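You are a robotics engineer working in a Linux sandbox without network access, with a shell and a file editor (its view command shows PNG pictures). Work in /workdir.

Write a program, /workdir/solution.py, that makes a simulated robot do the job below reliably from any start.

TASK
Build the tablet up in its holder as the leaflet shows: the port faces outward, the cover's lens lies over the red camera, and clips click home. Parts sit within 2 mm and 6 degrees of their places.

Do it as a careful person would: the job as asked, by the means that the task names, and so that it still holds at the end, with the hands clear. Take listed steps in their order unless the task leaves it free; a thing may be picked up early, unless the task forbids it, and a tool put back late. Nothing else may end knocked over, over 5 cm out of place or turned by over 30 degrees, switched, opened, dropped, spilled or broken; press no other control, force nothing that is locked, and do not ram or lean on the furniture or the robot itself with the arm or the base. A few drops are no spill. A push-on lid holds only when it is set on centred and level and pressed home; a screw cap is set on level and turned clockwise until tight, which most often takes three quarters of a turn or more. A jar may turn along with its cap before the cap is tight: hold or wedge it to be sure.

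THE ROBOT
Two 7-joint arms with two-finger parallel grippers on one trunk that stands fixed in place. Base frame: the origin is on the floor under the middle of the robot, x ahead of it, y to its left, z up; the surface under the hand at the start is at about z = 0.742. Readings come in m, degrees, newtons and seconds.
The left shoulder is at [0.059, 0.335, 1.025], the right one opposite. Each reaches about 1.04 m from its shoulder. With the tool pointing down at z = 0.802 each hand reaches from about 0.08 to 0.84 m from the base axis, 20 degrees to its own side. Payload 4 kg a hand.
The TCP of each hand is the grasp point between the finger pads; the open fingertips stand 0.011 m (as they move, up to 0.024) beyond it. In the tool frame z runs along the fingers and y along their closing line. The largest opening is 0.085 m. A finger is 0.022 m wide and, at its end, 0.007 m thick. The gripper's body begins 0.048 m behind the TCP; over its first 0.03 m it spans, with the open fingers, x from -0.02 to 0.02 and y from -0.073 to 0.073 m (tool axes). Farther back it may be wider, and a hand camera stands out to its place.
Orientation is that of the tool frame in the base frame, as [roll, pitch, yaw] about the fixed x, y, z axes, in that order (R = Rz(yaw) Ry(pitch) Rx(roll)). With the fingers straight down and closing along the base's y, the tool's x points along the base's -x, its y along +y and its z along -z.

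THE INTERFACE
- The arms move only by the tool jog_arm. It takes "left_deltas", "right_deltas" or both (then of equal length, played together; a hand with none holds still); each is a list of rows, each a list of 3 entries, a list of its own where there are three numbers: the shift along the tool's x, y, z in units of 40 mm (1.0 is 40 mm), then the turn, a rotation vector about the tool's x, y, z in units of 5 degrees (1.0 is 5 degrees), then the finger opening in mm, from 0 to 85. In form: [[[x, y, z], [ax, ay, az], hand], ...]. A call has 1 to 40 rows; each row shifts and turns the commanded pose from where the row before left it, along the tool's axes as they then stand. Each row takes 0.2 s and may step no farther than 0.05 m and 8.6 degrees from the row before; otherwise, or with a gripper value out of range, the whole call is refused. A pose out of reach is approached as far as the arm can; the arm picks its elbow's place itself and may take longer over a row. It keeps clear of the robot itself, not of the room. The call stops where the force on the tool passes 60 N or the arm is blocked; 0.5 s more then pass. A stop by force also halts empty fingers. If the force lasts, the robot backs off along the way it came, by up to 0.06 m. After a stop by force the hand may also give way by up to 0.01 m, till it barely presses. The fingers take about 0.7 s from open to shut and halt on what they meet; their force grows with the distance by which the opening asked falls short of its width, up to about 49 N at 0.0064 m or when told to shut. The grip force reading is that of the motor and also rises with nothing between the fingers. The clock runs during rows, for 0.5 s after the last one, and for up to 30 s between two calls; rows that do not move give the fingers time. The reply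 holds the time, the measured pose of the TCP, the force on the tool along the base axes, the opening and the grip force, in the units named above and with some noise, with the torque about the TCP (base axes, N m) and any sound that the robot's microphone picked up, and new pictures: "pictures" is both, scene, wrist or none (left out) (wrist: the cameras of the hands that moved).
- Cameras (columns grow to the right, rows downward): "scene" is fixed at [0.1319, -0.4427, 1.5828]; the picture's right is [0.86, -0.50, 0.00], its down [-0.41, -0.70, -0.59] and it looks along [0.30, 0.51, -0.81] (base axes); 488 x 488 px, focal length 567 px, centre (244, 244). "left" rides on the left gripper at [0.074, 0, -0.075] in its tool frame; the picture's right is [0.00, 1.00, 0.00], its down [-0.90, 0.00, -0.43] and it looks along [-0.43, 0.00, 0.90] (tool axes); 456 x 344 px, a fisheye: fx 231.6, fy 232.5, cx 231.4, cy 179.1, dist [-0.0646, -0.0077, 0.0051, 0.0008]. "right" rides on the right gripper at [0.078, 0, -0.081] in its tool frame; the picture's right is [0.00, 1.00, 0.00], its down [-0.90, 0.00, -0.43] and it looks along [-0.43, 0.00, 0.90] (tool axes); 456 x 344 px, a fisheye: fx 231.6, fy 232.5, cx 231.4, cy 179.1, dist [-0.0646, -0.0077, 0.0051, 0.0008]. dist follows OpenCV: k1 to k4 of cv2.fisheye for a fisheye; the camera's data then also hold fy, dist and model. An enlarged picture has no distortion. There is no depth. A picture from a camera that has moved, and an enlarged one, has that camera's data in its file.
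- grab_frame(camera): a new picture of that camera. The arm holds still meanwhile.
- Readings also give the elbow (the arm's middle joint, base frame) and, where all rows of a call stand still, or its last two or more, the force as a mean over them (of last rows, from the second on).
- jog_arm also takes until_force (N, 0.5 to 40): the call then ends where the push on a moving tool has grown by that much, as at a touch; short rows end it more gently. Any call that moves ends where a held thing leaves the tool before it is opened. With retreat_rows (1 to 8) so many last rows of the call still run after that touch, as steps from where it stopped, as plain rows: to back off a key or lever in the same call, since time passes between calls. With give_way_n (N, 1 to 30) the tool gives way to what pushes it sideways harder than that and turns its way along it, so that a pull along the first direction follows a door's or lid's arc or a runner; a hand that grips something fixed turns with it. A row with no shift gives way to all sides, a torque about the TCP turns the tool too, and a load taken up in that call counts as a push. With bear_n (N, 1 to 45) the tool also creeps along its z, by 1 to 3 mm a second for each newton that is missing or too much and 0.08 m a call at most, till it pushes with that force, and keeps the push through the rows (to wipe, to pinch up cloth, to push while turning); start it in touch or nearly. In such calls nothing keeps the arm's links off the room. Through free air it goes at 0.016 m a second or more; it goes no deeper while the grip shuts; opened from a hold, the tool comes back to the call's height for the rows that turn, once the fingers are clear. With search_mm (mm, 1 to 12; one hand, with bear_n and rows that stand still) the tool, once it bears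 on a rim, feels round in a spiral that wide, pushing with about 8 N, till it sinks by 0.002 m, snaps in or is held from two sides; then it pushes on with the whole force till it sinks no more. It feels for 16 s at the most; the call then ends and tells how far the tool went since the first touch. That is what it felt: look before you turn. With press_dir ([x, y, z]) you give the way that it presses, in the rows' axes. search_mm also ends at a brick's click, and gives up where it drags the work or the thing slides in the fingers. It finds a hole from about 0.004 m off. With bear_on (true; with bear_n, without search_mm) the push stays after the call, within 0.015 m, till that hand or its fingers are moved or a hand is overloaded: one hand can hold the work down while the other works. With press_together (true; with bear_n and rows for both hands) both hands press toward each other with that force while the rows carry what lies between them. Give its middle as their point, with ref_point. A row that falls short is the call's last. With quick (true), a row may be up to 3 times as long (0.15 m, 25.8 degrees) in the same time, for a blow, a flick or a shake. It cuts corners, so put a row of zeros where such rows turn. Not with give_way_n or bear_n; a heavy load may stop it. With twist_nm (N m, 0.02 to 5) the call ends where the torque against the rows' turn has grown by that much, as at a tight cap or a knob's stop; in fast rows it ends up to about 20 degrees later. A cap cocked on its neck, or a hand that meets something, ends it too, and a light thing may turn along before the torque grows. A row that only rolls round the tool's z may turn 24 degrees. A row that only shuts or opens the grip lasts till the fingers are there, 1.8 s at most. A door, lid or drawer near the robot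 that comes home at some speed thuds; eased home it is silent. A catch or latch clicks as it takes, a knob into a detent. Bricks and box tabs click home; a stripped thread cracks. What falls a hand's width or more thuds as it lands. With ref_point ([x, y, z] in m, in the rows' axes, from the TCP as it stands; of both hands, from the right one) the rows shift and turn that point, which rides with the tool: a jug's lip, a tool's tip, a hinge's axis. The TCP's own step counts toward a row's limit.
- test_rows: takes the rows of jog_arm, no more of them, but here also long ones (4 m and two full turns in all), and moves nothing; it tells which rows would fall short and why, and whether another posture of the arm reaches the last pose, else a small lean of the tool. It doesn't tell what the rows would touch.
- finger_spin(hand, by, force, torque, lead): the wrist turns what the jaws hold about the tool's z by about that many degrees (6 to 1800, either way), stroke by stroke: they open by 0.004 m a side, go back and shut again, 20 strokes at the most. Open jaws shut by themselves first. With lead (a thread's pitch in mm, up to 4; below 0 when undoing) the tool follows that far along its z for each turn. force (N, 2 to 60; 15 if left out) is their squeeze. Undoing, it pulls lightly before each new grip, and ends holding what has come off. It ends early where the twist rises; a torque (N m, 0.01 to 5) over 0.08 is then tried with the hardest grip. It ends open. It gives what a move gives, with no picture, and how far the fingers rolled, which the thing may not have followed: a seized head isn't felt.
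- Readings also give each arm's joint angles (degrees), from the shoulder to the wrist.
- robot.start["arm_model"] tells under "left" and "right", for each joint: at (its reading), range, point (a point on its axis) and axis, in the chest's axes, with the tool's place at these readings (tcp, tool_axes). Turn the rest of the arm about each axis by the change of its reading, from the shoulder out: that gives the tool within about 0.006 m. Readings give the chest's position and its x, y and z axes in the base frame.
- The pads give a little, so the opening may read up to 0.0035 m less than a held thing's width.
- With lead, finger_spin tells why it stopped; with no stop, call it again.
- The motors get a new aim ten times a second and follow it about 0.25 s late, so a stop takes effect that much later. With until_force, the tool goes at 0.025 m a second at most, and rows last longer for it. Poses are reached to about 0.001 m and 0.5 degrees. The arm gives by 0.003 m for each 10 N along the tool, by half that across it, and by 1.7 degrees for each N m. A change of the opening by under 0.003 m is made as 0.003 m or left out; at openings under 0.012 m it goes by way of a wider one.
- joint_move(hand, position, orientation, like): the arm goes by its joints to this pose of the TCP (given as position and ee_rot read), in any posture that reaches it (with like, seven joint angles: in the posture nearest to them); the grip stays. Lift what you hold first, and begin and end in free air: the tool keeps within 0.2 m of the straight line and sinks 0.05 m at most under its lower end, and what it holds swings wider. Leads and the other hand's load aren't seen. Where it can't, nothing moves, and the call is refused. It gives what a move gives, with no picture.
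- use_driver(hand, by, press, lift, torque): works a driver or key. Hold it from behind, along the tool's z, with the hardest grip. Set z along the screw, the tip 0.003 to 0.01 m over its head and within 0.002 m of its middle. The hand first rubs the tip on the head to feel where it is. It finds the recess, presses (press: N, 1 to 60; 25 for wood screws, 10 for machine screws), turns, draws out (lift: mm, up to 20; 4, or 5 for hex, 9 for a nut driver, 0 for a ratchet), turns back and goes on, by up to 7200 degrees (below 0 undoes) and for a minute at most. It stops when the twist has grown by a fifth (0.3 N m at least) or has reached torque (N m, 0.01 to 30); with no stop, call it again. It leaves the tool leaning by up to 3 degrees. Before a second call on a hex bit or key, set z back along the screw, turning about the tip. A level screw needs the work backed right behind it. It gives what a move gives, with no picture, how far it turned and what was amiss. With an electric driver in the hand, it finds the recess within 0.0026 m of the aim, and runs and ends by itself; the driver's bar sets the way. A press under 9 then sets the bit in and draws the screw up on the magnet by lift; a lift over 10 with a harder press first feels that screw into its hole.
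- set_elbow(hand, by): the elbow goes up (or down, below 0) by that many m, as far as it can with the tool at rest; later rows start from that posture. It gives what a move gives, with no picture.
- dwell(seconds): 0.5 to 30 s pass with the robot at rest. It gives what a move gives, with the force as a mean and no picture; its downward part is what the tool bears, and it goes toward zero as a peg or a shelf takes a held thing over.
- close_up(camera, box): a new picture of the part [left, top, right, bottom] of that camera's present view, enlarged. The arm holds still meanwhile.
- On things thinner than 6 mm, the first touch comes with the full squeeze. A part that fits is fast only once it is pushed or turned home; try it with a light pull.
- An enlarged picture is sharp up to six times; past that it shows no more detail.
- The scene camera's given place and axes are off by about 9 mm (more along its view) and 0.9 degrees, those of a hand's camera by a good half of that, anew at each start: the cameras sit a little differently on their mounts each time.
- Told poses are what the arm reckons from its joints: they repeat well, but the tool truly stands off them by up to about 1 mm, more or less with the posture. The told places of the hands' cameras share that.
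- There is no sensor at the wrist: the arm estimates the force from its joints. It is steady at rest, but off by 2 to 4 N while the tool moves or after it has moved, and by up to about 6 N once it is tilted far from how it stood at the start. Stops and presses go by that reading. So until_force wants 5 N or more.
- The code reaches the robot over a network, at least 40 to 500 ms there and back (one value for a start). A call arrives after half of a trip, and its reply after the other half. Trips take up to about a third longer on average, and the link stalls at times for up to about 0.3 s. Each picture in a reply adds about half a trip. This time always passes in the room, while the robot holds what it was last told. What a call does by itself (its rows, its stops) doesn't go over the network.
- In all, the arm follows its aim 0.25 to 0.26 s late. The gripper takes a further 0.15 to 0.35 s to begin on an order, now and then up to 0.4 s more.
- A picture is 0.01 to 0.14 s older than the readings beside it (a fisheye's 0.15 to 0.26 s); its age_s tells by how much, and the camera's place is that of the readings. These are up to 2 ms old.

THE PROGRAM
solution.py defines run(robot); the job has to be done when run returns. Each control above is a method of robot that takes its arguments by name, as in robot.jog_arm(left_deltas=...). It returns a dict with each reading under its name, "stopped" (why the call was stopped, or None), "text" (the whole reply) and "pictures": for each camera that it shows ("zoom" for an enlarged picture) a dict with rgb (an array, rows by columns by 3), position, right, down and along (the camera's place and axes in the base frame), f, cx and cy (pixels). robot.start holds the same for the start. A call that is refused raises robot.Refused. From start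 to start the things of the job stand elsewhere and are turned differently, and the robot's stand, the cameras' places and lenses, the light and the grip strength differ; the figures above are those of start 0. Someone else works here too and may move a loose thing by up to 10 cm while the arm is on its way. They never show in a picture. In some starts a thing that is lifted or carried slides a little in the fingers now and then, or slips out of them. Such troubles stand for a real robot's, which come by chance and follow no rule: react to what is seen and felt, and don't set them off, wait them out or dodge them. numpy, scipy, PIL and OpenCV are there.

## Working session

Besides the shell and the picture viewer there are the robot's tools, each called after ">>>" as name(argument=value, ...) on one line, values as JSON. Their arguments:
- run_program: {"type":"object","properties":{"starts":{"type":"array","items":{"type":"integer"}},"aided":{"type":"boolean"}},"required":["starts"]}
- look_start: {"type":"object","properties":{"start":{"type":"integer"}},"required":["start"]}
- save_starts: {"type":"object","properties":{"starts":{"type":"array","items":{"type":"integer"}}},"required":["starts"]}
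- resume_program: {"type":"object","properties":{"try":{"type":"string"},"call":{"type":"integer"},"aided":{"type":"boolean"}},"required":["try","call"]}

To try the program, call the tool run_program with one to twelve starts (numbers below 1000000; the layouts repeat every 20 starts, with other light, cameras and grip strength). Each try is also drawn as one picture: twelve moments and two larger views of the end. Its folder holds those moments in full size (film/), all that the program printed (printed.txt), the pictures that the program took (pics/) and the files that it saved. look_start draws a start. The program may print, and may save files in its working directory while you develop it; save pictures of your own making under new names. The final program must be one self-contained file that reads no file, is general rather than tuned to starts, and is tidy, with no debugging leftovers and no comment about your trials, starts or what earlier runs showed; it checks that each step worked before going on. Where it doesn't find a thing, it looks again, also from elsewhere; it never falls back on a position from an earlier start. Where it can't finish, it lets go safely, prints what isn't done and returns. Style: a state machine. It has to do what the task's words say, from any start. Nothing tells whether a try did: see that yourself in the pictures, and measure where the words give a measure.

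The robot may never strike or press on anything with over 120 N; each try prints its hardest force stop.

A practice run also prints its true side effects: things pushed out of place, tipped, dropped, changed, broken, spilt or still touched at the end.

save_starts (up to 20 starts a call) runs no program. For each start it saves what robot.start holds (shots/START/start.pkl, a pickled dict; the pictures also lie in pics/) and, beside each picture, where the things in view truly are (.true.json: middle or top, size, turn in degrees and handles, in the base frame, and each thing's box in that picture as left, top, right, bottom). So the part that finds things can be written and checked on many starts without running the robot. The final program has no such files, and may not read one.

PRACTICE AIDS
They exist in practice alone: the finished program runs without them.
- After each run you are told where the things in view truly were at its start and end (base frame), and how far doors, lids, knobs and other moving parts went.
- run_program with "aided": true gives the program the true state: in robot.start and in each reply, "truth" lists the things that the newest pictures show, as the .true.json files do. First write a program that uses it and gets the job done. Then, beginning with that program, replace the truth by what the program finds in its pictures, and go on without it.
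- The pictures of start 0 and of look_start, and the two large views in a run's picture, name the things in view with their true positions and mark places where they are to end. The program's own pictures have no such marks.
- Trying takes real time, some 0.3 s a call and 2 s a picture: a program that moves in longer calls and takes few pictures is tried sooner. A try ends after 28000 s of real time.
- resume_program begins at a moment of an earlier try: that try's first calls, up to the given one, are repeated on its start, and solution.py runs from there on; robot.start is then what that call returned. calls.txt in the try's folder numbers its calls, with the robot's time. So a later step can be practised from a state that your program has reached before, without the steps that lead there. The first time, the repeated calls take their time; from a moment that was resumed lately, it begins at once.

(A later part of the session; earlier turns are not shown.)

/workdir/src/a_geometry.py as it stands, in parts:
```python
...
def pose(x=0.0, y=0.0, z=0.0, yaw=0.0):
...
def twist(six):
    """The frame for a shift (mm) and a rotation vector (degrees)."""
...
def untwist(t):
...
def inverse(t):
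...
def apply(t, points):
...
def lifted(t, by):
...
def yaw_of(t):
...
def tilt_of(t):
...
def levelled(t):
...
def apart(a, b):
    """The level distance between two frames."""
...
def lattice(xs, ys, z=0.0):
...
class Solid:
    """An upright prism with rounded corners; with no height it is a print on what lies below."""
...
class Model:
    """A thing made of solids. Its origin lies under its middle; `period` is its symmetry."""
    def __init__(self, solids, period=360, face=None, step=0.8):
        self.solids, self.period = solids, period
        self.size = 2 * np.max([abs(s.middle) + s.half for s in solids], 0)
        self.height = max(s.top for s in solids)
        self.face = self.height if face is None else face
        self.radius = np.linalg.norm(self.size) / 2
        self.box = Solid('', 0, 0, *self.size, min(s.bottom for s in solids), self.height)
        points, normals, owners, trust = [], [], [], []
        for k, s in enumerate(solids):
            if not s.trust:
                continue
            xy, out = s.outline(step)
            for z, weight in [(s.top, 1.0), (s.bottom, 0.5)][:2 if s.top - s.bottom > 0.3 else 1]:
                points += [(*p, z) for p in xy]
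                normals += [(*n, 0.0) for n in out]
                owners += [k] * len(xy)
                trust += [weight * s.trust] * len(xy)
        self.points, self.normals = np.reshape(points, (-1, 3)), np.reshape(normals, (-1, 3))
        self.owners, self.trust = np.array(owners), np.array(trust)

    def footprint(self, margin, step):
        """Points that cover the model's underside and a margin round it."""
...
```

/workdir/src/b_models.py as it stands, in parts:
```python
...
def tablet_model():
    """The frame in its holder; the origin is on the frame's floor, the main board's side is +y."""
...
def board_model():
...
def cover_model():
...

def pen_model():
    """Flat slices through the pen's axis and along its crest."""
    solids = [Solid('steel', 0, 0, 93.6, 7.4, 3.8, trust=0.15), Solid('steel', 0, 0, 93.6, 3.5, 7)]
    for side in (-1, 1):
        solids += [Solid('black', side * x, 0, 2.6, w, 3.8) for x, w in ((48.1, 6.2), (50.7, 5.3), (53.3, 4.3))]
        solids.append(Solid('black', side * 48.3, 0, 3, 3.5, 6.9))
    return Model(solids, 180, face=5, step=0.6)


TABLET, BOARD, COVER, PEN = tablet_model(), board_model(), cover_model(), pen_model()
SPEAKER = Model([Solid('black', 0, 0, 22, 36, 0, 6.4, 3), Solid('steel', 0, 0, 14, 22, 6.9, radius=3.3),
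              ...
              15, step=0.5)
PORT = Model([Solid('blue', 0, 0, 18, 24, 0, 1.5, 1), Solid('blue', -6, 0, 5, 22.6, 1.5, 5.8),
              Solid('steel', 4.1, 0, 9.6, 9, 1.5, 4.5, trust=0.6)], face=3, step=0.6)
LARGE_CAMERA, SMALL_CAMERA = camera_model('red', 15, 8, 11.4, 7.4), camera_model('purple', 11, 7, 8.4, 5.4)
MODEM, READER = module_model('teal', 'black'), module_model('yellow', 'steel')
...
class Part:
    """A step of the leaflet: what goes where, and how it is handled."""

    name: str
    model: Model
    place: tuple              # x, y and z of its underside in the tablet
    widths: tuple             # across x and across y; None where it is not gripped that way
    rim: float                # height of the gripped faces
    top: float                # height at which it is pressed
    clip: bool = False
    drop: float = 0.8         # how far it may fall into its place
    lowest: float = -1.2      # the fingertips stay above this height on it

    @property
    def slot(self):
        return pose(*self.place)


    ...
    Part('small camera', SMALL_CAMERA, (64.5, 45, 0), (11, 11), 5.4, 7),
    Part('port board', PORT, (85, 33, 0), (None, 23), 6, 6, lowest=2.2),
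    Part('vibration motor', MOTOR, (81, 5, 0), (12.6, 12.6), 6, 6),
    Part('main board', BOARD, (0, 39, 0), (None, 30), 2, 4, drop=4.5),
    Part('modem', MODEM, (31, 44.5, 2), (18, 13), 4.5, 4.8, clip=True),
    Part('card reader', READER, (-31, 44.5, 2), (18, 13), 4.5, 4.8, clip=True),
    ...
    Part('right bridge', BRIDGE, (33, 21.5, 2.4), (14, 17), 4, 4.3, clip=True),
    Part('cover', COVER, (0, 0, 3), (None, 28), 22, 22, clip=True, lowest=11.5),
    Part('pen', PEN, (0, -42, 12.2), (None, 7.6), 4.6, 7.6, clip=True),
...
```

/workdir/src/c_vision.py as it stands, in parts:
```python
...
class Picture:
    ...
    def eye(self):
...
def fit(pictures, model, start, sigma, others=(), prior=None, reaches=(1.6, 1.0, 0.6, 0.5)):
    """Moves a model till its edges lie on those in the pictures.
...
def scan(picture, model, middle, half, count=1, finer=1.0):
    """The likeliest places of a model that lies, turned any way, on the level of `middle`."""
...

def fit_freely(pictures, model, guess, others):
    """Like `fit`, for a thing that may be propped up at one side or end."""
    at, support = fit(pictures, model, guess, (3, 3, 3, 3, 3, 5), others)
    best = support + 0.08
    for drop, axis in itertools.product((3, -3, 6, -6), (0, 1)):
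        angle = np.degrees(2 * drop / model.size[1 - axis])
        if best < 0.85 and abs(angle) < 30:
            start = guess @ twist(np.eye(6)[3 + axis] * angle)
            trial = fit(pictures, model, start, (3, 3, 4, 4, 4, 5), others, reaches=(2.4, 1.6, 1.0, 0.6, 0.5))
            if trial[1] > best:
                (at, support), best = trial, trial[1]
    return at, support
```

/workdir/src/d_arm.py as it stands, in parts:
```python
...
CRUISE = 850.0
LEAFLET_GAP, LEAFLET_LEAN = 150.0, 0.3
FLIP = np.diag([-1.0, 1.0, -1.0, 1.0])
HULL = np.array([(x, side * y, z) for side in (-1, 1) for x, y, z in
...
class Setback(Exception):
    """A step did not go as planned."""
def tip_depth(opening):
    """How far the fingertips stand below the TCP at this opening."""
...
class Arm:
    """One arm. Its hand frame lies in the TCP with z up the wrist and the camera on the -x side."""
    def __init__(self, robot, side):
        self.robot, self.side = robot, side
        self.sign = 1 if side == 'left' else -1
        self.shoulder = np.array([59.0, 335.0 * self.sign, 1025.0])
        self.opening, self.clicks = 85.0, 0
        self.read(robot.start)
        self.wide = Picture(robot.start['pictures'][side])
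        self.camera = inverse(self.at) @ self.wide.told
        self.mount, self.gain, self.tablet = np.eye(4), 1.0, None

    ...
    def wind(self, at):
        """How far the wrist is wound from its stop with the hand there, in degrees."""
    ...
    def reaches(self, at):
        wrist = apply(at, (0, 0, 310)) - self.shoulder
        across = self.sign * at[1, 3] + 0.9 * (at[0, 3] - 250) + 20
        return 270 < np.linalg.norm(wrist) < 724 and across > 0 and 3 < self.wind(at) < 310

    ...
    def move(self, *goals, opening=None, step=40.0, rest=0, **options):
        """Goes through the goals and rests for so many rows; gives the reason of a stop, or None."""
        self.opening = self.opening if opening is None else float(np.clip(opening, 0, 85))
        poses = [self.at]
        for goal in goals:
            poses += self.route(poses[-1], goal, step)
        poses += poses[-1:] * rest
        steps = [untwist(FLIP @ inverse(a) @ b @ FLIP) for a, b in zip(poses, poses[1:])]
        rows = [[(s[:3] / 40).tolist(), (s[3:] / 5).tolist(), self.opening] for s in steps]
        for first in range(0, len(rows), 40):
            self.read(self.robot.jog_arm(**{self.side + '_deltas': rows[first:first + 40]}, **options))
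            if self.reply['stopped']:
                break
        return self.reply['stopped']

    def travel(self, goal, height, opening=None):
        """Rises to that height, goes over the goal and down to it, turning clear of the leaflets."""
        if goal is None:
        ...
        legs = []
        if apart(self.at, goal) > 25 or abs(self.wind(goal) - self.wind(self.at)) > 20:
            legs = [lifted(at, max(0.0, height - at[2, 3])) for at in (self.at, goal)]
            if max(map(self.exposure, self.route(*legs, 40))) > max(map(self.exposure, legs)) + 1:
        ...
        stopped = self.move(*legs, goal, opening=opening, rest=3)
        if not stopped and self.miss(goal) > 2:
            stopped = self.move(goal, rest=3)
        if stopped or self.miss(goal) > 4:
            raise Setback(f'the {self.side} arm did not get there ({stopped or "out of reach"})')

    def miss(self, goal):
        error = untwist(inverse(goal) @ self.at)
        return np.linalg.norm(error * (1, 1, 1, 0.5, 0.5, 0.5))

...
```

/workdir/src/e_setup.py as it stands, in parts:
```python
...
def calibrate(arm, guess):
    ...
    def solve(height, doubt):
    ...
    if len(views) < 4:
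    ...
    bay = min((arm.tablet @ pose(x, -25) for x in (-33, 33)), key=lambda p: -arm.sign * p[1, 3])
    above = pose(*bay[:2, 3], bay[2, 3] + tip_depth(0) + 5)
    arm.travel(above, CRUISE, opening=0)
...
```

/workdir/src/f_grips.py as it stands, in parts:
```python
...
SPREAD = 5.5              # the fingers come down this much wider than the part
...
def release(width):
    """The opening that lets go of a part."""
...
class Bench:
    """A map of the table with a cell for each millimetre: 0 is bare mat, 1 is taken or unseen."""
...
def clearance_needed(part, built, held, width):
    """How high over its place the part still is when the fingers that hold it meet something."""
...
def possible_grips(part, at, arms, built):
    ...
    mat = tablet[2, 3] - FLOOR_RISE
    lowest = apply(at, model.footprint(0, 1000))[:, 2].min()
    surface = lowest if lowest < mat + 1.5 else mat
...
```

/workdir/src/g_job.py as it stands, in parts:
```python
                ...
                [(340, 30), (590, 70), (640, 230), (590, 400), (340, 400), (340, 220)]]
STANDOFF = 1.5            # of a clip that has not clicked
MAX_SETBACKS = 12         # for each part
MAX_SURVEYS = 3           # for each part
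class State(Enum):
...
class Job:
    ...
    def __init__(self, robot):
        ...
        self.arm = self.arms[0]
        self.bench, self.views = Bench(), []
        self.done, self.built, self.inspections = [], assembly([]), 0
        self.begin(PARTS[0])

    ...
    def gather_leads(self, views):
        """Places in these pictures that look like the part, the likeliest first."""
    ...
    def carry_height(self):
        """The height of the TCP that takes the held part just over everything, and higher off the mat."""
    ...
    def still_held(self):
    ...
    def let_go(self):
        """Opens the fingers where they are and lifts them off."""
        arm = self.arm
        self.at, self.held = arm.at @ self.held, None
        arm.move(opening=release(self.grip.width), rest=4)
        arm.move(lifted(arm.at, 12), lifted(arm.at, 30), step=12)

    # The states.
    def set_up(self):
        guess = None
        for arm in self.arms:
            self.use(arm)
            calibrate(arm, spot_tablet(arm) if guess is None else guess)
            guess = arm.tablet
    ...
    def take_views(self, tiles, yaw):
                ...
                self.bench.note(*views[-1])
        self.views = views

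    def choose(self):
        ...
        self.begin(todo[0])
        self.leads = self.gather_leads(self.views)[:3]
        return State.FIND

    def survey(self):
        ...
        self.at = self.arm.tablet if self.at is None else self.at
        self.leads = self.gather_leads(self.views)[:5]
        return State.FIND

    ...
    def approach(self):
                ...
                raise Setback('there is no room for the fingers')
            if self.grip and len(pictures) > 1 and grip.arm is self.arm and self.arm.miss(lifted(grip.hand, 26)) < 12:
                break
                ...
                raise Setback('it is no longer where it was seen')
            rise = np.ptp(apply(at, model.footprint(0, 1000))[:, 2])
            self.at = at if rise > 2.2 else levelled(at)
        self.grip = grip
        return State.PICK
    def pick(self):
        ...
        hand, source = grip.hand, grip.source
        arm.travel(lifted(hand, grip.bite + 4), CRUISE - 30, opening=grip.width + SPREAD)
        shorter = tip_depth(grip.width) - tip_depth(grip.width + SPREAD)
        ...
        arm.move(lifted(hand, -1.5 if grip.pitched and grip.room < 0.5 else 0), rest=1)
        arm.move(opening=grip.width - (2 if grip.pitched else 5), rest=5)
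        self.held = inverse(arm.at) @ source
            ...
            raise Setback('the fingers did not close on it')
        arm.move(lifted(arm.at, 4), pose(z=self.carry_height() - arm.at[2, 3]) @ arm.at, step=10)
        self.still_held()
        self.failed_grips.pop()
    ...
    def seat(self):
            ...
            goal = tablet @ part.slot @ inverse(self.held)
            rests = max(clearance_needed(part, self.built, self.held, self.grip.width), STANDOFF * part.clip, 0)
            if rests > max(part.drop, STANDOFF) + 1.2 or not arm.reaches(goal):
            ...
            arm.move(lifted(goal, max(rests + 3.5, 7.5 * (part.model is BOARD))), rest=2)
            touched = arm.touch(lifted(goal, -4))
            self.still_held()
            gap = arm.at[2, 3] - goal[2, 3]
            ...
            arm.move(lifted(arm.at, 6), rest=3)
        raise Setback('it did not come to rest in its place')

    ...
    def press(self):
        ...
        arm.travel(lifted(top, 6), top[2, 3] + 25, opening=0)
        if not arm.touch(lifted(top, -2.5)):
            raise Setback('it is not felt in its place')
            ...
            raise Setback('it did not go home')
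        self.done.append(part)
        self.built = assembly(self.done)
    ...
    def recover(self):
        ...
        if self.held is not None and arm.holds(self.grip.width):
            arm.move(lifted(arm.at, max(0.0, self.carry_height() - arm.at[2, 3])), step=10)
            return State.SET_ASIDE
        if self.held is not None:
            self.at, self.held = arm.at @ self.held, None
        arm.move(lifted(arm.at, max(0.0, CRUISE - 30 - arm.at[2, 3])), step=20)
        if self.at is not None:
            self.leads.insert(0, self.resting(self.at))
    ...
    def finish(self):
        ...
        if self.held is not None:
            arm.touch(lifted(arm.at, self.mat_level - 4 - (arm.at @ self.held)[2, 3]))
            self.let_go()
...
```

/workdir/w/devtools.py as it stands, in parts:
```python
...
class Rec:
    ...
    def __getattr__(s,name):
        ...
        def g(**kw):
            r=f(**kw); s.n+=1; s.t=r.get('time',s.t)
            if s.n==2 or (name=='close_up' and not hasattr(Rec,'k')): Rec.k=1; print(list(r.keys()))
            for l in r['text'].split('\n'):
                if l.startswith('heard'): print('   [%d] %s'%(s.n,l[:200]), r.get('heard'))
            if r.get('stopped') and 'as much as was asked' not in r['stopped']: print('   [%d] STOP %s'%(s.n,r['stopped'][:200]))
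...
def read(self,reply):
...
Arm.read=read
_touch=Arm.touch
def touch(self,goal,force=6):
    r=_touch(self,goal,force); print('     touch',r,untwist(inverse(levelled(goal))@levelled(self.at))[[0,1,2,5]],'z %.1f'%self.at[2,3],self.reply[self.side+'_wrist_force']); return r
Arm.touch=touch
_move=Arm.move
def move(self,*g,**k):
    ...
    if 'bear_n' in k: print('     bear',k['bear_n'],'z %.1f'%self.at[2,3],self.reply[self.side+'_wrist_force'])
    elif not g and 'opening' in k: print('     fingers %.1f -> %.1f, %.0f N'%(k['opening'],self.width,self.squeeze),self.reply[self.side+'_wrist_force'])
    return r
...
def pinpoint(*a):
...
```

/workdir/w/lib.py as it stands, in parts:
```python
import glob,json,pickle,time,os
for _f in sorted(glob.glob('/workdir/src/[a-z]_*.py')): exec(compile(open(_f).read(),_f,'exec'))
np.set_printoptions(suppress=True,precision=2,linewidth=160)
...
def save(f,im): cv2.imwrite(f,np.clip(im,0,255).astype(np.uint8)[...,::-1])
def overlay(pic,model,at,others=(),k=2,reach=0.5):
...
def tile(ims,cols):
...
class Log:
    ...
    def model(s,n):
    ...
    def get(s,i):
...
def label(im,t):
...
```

```bash
cd /workdir && cat > w/ed.py <<'EOF'
def sub(f,a,b,cnt=1):
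    f='/workdir/src/'+f if not f.startswith('/') else f
    s=open(f).read(); assert a in s,(f,a); open(f,'w').write(s.replace(a,b,cnt))
def between(f,a,b,new):
    f='/workdir/src/'+f if not f.startswith('/') else f
    s=open(f).read(); i=s.index(a); j=s.index(b,i+1) if b else len(s); open(f,'w').write(s[:i]+new+s[j:])
EOF
cd w && python3 - <<'EOF'
from ed import *
f='b_models.py'
between(f,'PORT = Model(','LARGE_CAMERA, SMALL','')
sub(f,'def pen_model():','''def port_model():
    """The socket points along +x; the printed pads and chips are its clearest marks."""
    solids = [Solid('blue', 0, 0, 18, 24, 0, 2.6, 1.5), Solid('blue', -5.5, 0, 5, 22.4, 2.6, 6),
              Solid('steel', 4.1, 0, 9.2, 8.5, 2.6, 5.6, 0.8, trust=0.3)]
    marks = [('white', 4.7, -9.45, 2, 2.25), ('yellow', -1.5, 6.8, 1.15, 3.4), ('yellow', 6.5, -5.6, 1.4, 2.3),
             ('black', 3.8, 7.3, 1, 3.1), ('black', 1, -8.4, 2.2, 2.8)]
    return Model(solids + [Solid(*mark, 3, radius=0.4, trust=1.5) for mark in marks], face=3, step=0.5)


def pen_model():''')
sub(f,"TABLET, BOARD, COVER, PEN = tablet_model(), board_model(), cover_model(), pen_model()","TABLET, BOARD, PORT, COVER, PEN = tablet_model(), board_model(), port_model(), cover_model(), pen_model()")
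sub(f,"(None, 23), 6, 6, lowest=2.2)","(18, 24), 3, 6, drop=1.6)")
sub(f,"    clip: bool = False\n","    clip: float = 0.0         # how high its clips hold it till they click\n")
sub(f,"22, 22, clip=True","22, 22, clip=0.9")
sub(f,"clip=True","clip=1.5",99)

f='c_vision.py'
between(f,'def fit_freely',None,'''def fit_freely(pictures, model, guess, others):
    """Like `fit`, for a thing that may be propped up. One picture tells little of a small thing's height."""
    deep = len(pictures) > 1 or model.radius > 30
    sigma = (3, 3, 3, 3, 3, 5) if deep else (3, 3, 0.1, 1.5, 1.5, 5)
    at, support = fit(pictures, model, guess, sigma, others)
    best = support + 0.08
    for drop, axis in itertools.product((2, -2, 6, -6), (0, 1)):
        angle = np.degrees(2 * drop / model.size[1 - axis])
        if deep and best < 0.85 and abs(angle) < 25:
            start = guess @ twist(np.eye(6)[3 + axis] * angle)
            trial = fit(pictures, model, start, sigma, others, reaches=(2.4, 1.6, 1.0, 0.6, 0.5))
            if trial[1] > best:
                (at, support), best = trial, trial[1]
    return at, support
''')

f='d_arm.py'
sub(f,'''        self.read(robot.start)
''','''        self.read(robot.start)
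        self.aim = self.at        # the commanded pose, which the rows step on from
''')
sub(f,"3 < self.wind(at) < 310","3 < self.wind(at) < 325")
sub(f,"        poses = [self.at]\n","        poses = [self.aim]\n")
sub(f,'''                break
        return self.reply['stopped']
''','''                break
        stopped, self.aim = self.reply['stopped'], poses[-1]
        if stopped or 'bear_n' in options:
            self.aim = lifted(self.aim, self.at[2, 3] - self.aim[2, 3])
        if self.miss(self.aim) > (1.5 if stopped else 20):
            self.aim = self.at
        return stopped

    def rise(self, height, step=20.0):
        """Goes straight up till the TCP is at least that high."""
        for _ in range(2):
            if self.at[2, 3] < height - 2:
                self.move(lifted(self.aim, height - self.aim[2, 3]), step=step)
''')
sub(f,'''        if apart(self.at, goal) > 25 or abs(self.wind(goal) - self.wind(self.at)) > 20:
            legs = [lifted(at, max(0.0, height - at[2, 3])) for at in (self.at, goal)]''','''        if apart(self.aim, goal) > 25 or abs(self.wind(goal) - self.wind(self.aim)) > 20:
            legs = [lifted(at, max(0.0, height - at[2, 3])) for at in (self.aim, goal)]''')
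sub(f,'''        if not stopped and self.miss(goal) > 2:
            stopped = self.move(goal, rest=3)
        if stopped or self.miss(goal) > 4:
            raise Setback(f'the {self.side} arm did not get there ({stopped or "out of reach"})')
''','''        if not stopped and self.miss(goal) > 2:
            self.aim = self.at
            stopped = self.move(goal, rest=3)
        if stopped or self.miss(goal) > 4:
            self.aim = self.at
            raise Setback(f'the {self.side} arm did not get there ({stopped or "out of reach"})')
        self.aim = goal @ twist(0.3 * untwist(inverse(goal) @ self.at))
''')
between(f,'    def touch(self',None,'''    def feel(self, goal):
        """Creeps down towards the goal; gives the height of the TCP where it rests on something, or None."""
        if not self.move(goal, step=1.0, until_force=6):
            return None
        self.move(lifted(self.aim, -1.5))
        return self.at[2, 3]

    def park(self):
        """Goes up and to its own side, into the posture from which the whole table is reached."""
        home = pose(350, 500 * self.sign, 1050, 50 * self.sign)
        if self.miss(home) > 10:
            self.rise(900, 40)
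            self.move(home)
        if self.miss(home) > 10 or abs(self.reply[self.side + '_joint angles'][-1] - HOME_JOINTS[-1]) > 60:
            angles = Rotation.from_matrix((home @ FLIP)[:3, :3]).as_euler('xyz', degrees=True)
            self.read(self.robot.joint_move(hand=self.side, position=(home[:3, 3] / 1000).tolist(),
                                            orientation=angles.tolist(), like=HOME_JOINTS))
            self.aim = self.at
''')
sub(f,"FLIP = np.diag","HOME_JOINTS = [-35, 5, 0, 101, 0, 74, 160]\nFLIP = np.diag")
f='e_setup.py'
between(f,"    above = pose(*bay",None,'''    above = pose(*bay[:2, 3], bay[2, 3] + tip_depth(0) + 10)
    arm.travel(above, CRUISE, opening=0)
    height = arm.feel(lifted(above, -25))
    arm.rise(CRUISE)
    if height is None:
        raise Setback('the floor of the frame was not felt')
    solve(height - tip_depth(0), 0.05)
''')

f='g_job.py'
sub(f,"STANDOFF = 1.5            # of a clip that has not clicked\n","")
sub(f,"        self.bench, self.views = Bench(), []\n","        self.bench, self.views, self.known_leads = Bench(), [], {}\n")
sub(f,'''        self.at, self.held = arm.at @ self.held, None
        arm.move(opening=release(self.grip.width), rest=4)
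        arm.move(lifted(arm.at, 12), lifted(arm.at, 30), step=12)
''','''        self.at, self.held = arm.at @ self.held, None
        arm.move(lifted(arm.aim, arm.at[2, 3] - arm.aim[2, 3]), opening=release(self.grip.width), rest=4)
        arm.rise(arm.at[2, 3] + 30, 10)
''')
sub(f,'''        guess = None
        for arm in self.arms:
''','''        guess = None
        self.arm.park()
        for arm in self.arms:
''')
sub(f,"        self.views = views\n","        self.views, self.known_leads = views, {}\n")
sub(f,'''        self.leads = self.gather_leads(self.views)[:3]
''','''        if self.part.model not in self.known_leads:
            self.known_leads[self.part.model] = self.gather_leads(self.views)[:3]
        self.leads = self.known_leads[self.part.model]
''')
sub(f,"        self.leads = self.gather_leads(self.views)[:5]\n","        self.leads = self.known_leads[self.part.model] = self.gather_leads(self.views)[:5]\n")
sub(f,'''            rise = np.ptp(apply(at, model.footprint(0, 1000))[:, 2])
            self.at = at if rise > 2.2 else levelled(at)
''','''            corners = apply(at, model.corners)[:, 2]
            if corners.min() < self.mat_level - 4.5:
                raise Setback('the two views of it disagree')
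            self.at = at if np.ptp(corners) > 2.2 else levelled(at)
''')
between(f,"        arm.travel(lifted(hand, grip.bite + 4)","        arm.move(opening=grip.width - (",'''        if arm.miss(lifted(hand, HOVER)) > 1.5:
            arm.travel(lifted(hand, HOVER), CRUISE - 30, opening=grip.width + SPREAD)
        if arm.move(lifted(hand, HOVER - 2), lifted(hand, grip.bite + 4), step=5, until_force=8):
            raise Setback('a finger met something on the way down')
        shorter = tip_depth(grip.width) - tip_depth(grip.width + SPREAD)
        felt = arm.feel(lifted(hand, -(grip.room + shorter + 6 if grip.room < 3 else 0)))
        if felt is not None:
            error = felt + shorter + grip.room - hand[2, 3]
            if error < 1.2:
                hand, source = lifted(hand, error), lifted(source, error)
            elif error - grip.room < grip.bite - 0.5:
                hand = lifted(hand, max(0.0, error - grip.room + 0.3))
            else:
                raise Setback('a finger met something beside it')
        arm.move(lifted(hand, -1.5 if grip.pitched and grip.room < 0.5 else 0))
''')
sub(f,"        arm.move(lifted(arm.at, 4), pose(z=self.carry_height() - arm.at[2, 3]) @ arm.at, step=10)\n","        arm.rise(self.carry_height(), 8)\n")
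sub(f,"lifted(grip.hand, 26)","lifted(grip.hand, HOVER)",9)
sub(f,"MAX_SETBACKS = 12","HOVER = 26.0              # over a grip, for the last look\nMAX_SETBACKS = 12")
between(f,"            rests = max(clearance","        raise Setback('it did not come to rest",'''            rests = max(clearance_needed(part, self.built, self.held, self.grip.width), part.clip)
            if rests > max(part.drop, part.clip) + 1.5 or not arm.reaches(goal):
                raise Setback('it cannot be set in as it is held')
            arm.move(lifted(goal, 9), lifted(goal, max(rests + 3, 7.5 * (part.model is BOARD))), step=3, rest=1)
            felt = arm.feel(lifted(goal, -6))
            self.still_held()
            gap = np.inf if felt is None else felt - goal[2, 3]
            if gap < rests + (0.9 if attempt < 2 else 4) or arm.clicks > self.clicks:
                self.let_go()
                return State.CHECK
            arm.move(lifted(goal, max(9, arm.at[2, 3] - goal[2, 3] + 4)), rest=3)
''')
sub(f,"        arm.touch(lifted(goal, -4))\n","        arm.feel(lifted(goal, -8))\n")
between(f,"        if not arm.touch(lifted(top, -2.5)):","        self.done.append(part)",'''        felt = arm.feel(lifted(top, -6))
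        home = top[2, 3] + (part.clip / 2 if part.clip else 0.8)
        if felt is not None and (part.clip or felt > home):
            for force in (15, 30, 45) if part.clip else (10,):
                if arm.clicks == self.clicks:
                    arm.move(rest=6, bear_n=force)
            if arm.clicks == self.clicks:
                arm.move(lifted(top, 4))
                felt = arm.feel(lifted(top, -6))
        arm.rise(top[2, 3] + 35)
        if felt is None or felt < top[2, 3] - 1.5:
            raise Setback('it is not felt in its place')
        if felt > home and arm.clicks == self.clicks:
            raise Setback('it did not go home')
''')
sub(f,"            arm.move(lifted(arm.at, max(0.0, self.carry_height() - arm.at[2, 3])), step=10)\n","            arm.rise(self.carry_height(), 8)\n")
sub(f,"        arm.move(lifted(arm.at, max(0.0, CRUISE - 30 - arm.at[2, 3])), step=20)\n","        arm.rise(CRUISE - 30)\n        if self.setbacks % 4 == 0:\n            arm.park()\n")
sub(f,"            arm.touch(lifted(arm.at, self.mat_level - 4 - ","            arm.feel(lifted(arm.aim, self.mat_level - 8 - ")
for g in ('g_job.py','f_grips.py'):
    s=open('/workdir/src/'+g).read().replace('model.footprint(0, 1000)','model.corners'); open('/workdir/src/'+g,'w').write(s)
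sub('a_geometry.py',"        self.box = Solid(","        self.corners = lattice(*np.outer(self.size / 2, (-1, 1))).reshape(-1, 3)\n        self.box = Solid(")
f='/workdir/w/devtools.py'
between(f,'_touch=Arm.touch','_move=Arm.move','''_feel=Arm.feel
def feel(self,goal):
    r=_feel(self,goal); print('     feel',r and round(r,1),'tips %.1f'%(self.at[2,3]-tip_depth(self.width)),'rel',(inverse(pose(*goal[:3,3]))@self.at)[:3,3],self.reply[self.side+'_wrist_force']); return r
Arm.feel=feel
''')
sub(f,"            if s.n==2 or (name=='close_up' and not hasattr(Rec,'k')): Rec.k=1; print(list(r.keys()))\n","")
sub(f,"                if l.startswith('heard')","                if 'out of reach' in l or 'joints allow' in l: print('   [%d] %s'%(s.n,l[:250]))\n                if l.startswith('heard')")
sub(f,"    elif not g and 'opening' in k:","    elif 'opening' in k and k.get('rest',0)>3:")
EOF
cat > t4.py <<'EOF'
from lib import *
L=Log('015_start3'); ims=[]
for i,h in enumerate(L.shots):
    if h['model']!='PORT': continue
    P,m,at,o=L.get(i); tag=h['tag'].split()[0]
    if tag in ('FIND','CHECK'):
        z=742.1 if at[0,3]<500 else 753.9
        sc,a=scan(P[0],m,(*at[:2,3],z),30,finer=1.5)[0]; sc,a=pinpoint(P[0],m,a); b,q=fit_freely(P,m,a,o); last=b
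    elif tag=='APPROACH': a=last; sc=0; b,q=fit_freely(P,m,a,o)
    else:
        sc,a=pinpoint(P[0],m,levelled(h['start'])); b,q=fit_freely(P,m,a,o)
    print(i,tag,round(sc,2),round(q,2),b[:3,3],round(yaw_of(b),1),round(tilt_of(b),1),untwist(inverse(a)@b))
    ims.append(label(cv2.resize(overlay(P[-1],m,b,o),(456,456),interpolation=cv2.INTER_AREA),str(i)))
save('a.png',tile(ims[:12],4))
EOF
python3 t4.py
```

```text
137 FIND 0.48 0.56 [419.88  60.21 742.07] 127.9 1.6 [ 0.03  0.22 -0.03 -1.59 -0.22  0.76]
138 APPROACH 0 0.6 [419.71  60.56 741.08] 127.7 1.6 [ 0.37 -0.06 -0.99  0.01 -0.25 -0.19]
139 FIND 0.49 0.59 [419.63  60.07 742.07] 128.2 1.2 [ 0.02  0.37 -0.03 -1.05  0.51 -1.4 ]
140 APPROACH 0 0.78 [419.62  60.28 741.71] 127.6 3.5 [ 0.17 -0.12 -0.36 -2.23  0.58 -0.6 ]
141 FIND 0.5 0.57 [385.7   14.1  742.08] 128.4 1.8 [-0.08  0.36 -0.02 -1.56  0.9  -1.14]
142 APPROACH 0 0.59 [385.58  14.22 741.98] 128.3 1.7 [ 0.17  0.02 -0.1   0.33 -2.01 -0.2 ]
143 SEAT 0.2 0.92 [553.7  -47.34 766.42] -88.9 1.9 [-0.04 -0.21 -0.01  0.18  1.91  0.53]
144 SEAT 0.2 0.92 [553.7  -47.33 766.43] -88.9 1.9 [-0.05 -0.21 -0.01  0.18  1.91  0.52]
146 CHECK 0.51 0.79 [553.56 -41.63 753.94] -94.2 1.1 [-0.21  0.32  0.04  0.6   0.95 -0.18]
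148 FIND 0.51 0.68 [553.34 -41.32 753.92] -94.3 1.9 [-0.18 -0.25  0.02  0.97  1.68 -0.34]
149 APPROACH 0 0.75 [553.37 -41.19 754.78] -94.1 7.1 [-0.16  0.04  0.86 -0.2   5.42  0.16]
150 SEAT 0.07 0.78 [552.91 -45.47 765.96] -89.1 7.3 [-0.79  0.04  0.05 -1.42  7.19  1.03]
152 SEAT 0.07 0.69 [553.36 -44.46 763.09] -90.0 7.4 [-0.86 -0.51  0.04  0.67  7.42 -0.23]
154 SEAT 0.08 0.71 [553.64 -45.38 762.86] -90.9 7.4 [-0.07 -0.16  0.04  1.17  7.32 -1.02]
156 CHECK 0.62 0.69 [554.04 -45.25 753.88] -89.8 1.0 [ 0.13  0.04 -0.02  0.51  0.92 -0.16]
158 FIND 0.6 0.75 [553.79 -45.2  753.87] -89.9 0.8 [-0.09 -0.03 -0.03  0.28  0.77 -0.2 ]
159 APPROACH 0 0.66 [553.75 -45.32 754.16] -90.0 2.0 [ 0.12 -0.04  0.29  0.45 -2.68 -0.14]
160 FIND 0.64 0.65 [553.92 -44.95 753.89] -89.8 1.1 [ 0.01  0.07 -0.01  0.03  1.15 -0.13]
161 APPROACH 0 0.63 [553.95 -45.01 753.31] -89.9 1.7 [ 0.07  0.02 -0.57  0.8  -2.58 -0.13]
162 APPROACH 0 0.73 [553.8  -44.87 754.31] -89.8 3.6 [-0.09 -0.12  0.42 -1.78  1.98  0.01]
163 FIND 0.52 0.65 [397.89  14.17 742.04] -90.3 1.6 [-0.12 -0.19 -0.06 -1.04  1.28 -0.59]
164 APPROACH 0 0.73 [397.68  14.31 741.4 ] -89.7 1.0 [-0.12 -0.19 -0.65  0.22 -0.79  0.58]
165 SEAT 0.14 0.87 [552.39 -44.66 764.23] -90.1 0.9 [ 0.28 -0.06 -0.01  0.73 -0.46 -0.06]
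166 SEAT 0.14 0.87 [552.39 -44.66 764.23] -90.1 0.9 [ 0.28 -0.07 -0.01  0.8  -0.46 -0.11]
168 FIND 0.54 0.82 [399.51  15.1  742.05] -89.7 2.6 [-0.23 -0.18 -0.05 -1.65  2.03  0.03]
169 APPROACH 0 0.59 [399.44  15.28 741.09] -89.5 4.6 [-0.15 -0.04 -0.98  0.04  2.3   0.21]
170 FIND 0.53 0.64 [399.87  14.6  742.05] -89.7 1.5 [-0.08 -0.19 -0.05 -1.31  0.79 -0.05]
171 APPROACH 0 0.67 [399.83  14.79 741.49] -89.3 2.9 [-0.19 -0.02 -0.56 -0.39  1.6   0.47]
172 SEAT 0.12 0.92 [553.03 -44.52 764.66] -91.1 0.2 [ 0.12 -0.35 -0.01  0.15 -0.08 -0.94]
173 SEAT 0.12 0.92 [553.03 -44.52 764.66] -91.1 0.2 [ 0.12 -0.35 -0.01  0.15 -0.08 -0.94]
175 SEAT 0.15 0.54 [552.19 -46.07 755.43] -90.3 0.1 [ 0.48  0.26 -0.    0.02  0.11 -0.52]
177 CHECK 0.53 0.67 [552.26 -51.32 753.93] -88.0 2.4 [ 0.32  0.    0.03 -1.65 -1.8  -0.84]
179 FIND 0.42 0.66 [552.24 -50.95 753.9 ] -88.2 0.7 [ 0.05 -0.27  0.   -0.09 -0.7  -1.  ]
180 APPROACH 0 0.8 [552.42 -51.41 754.72] -87.8 8.2 [ 0.47  0.16  0.81 -0.12 -7.48  0.38]
181 FIND 0.42 0.7 [554.31 -50.01 753.92] -90.2 2.4 [ 0.19  0.12  0.02  0.78 -2.31 -0.48]
182 FIND 0.41 0.7 [554.01 -50.03 753.92] -90.0 2.2 [ 0.17  0.14  0.02  0.66 -2.13 -0.36]
```

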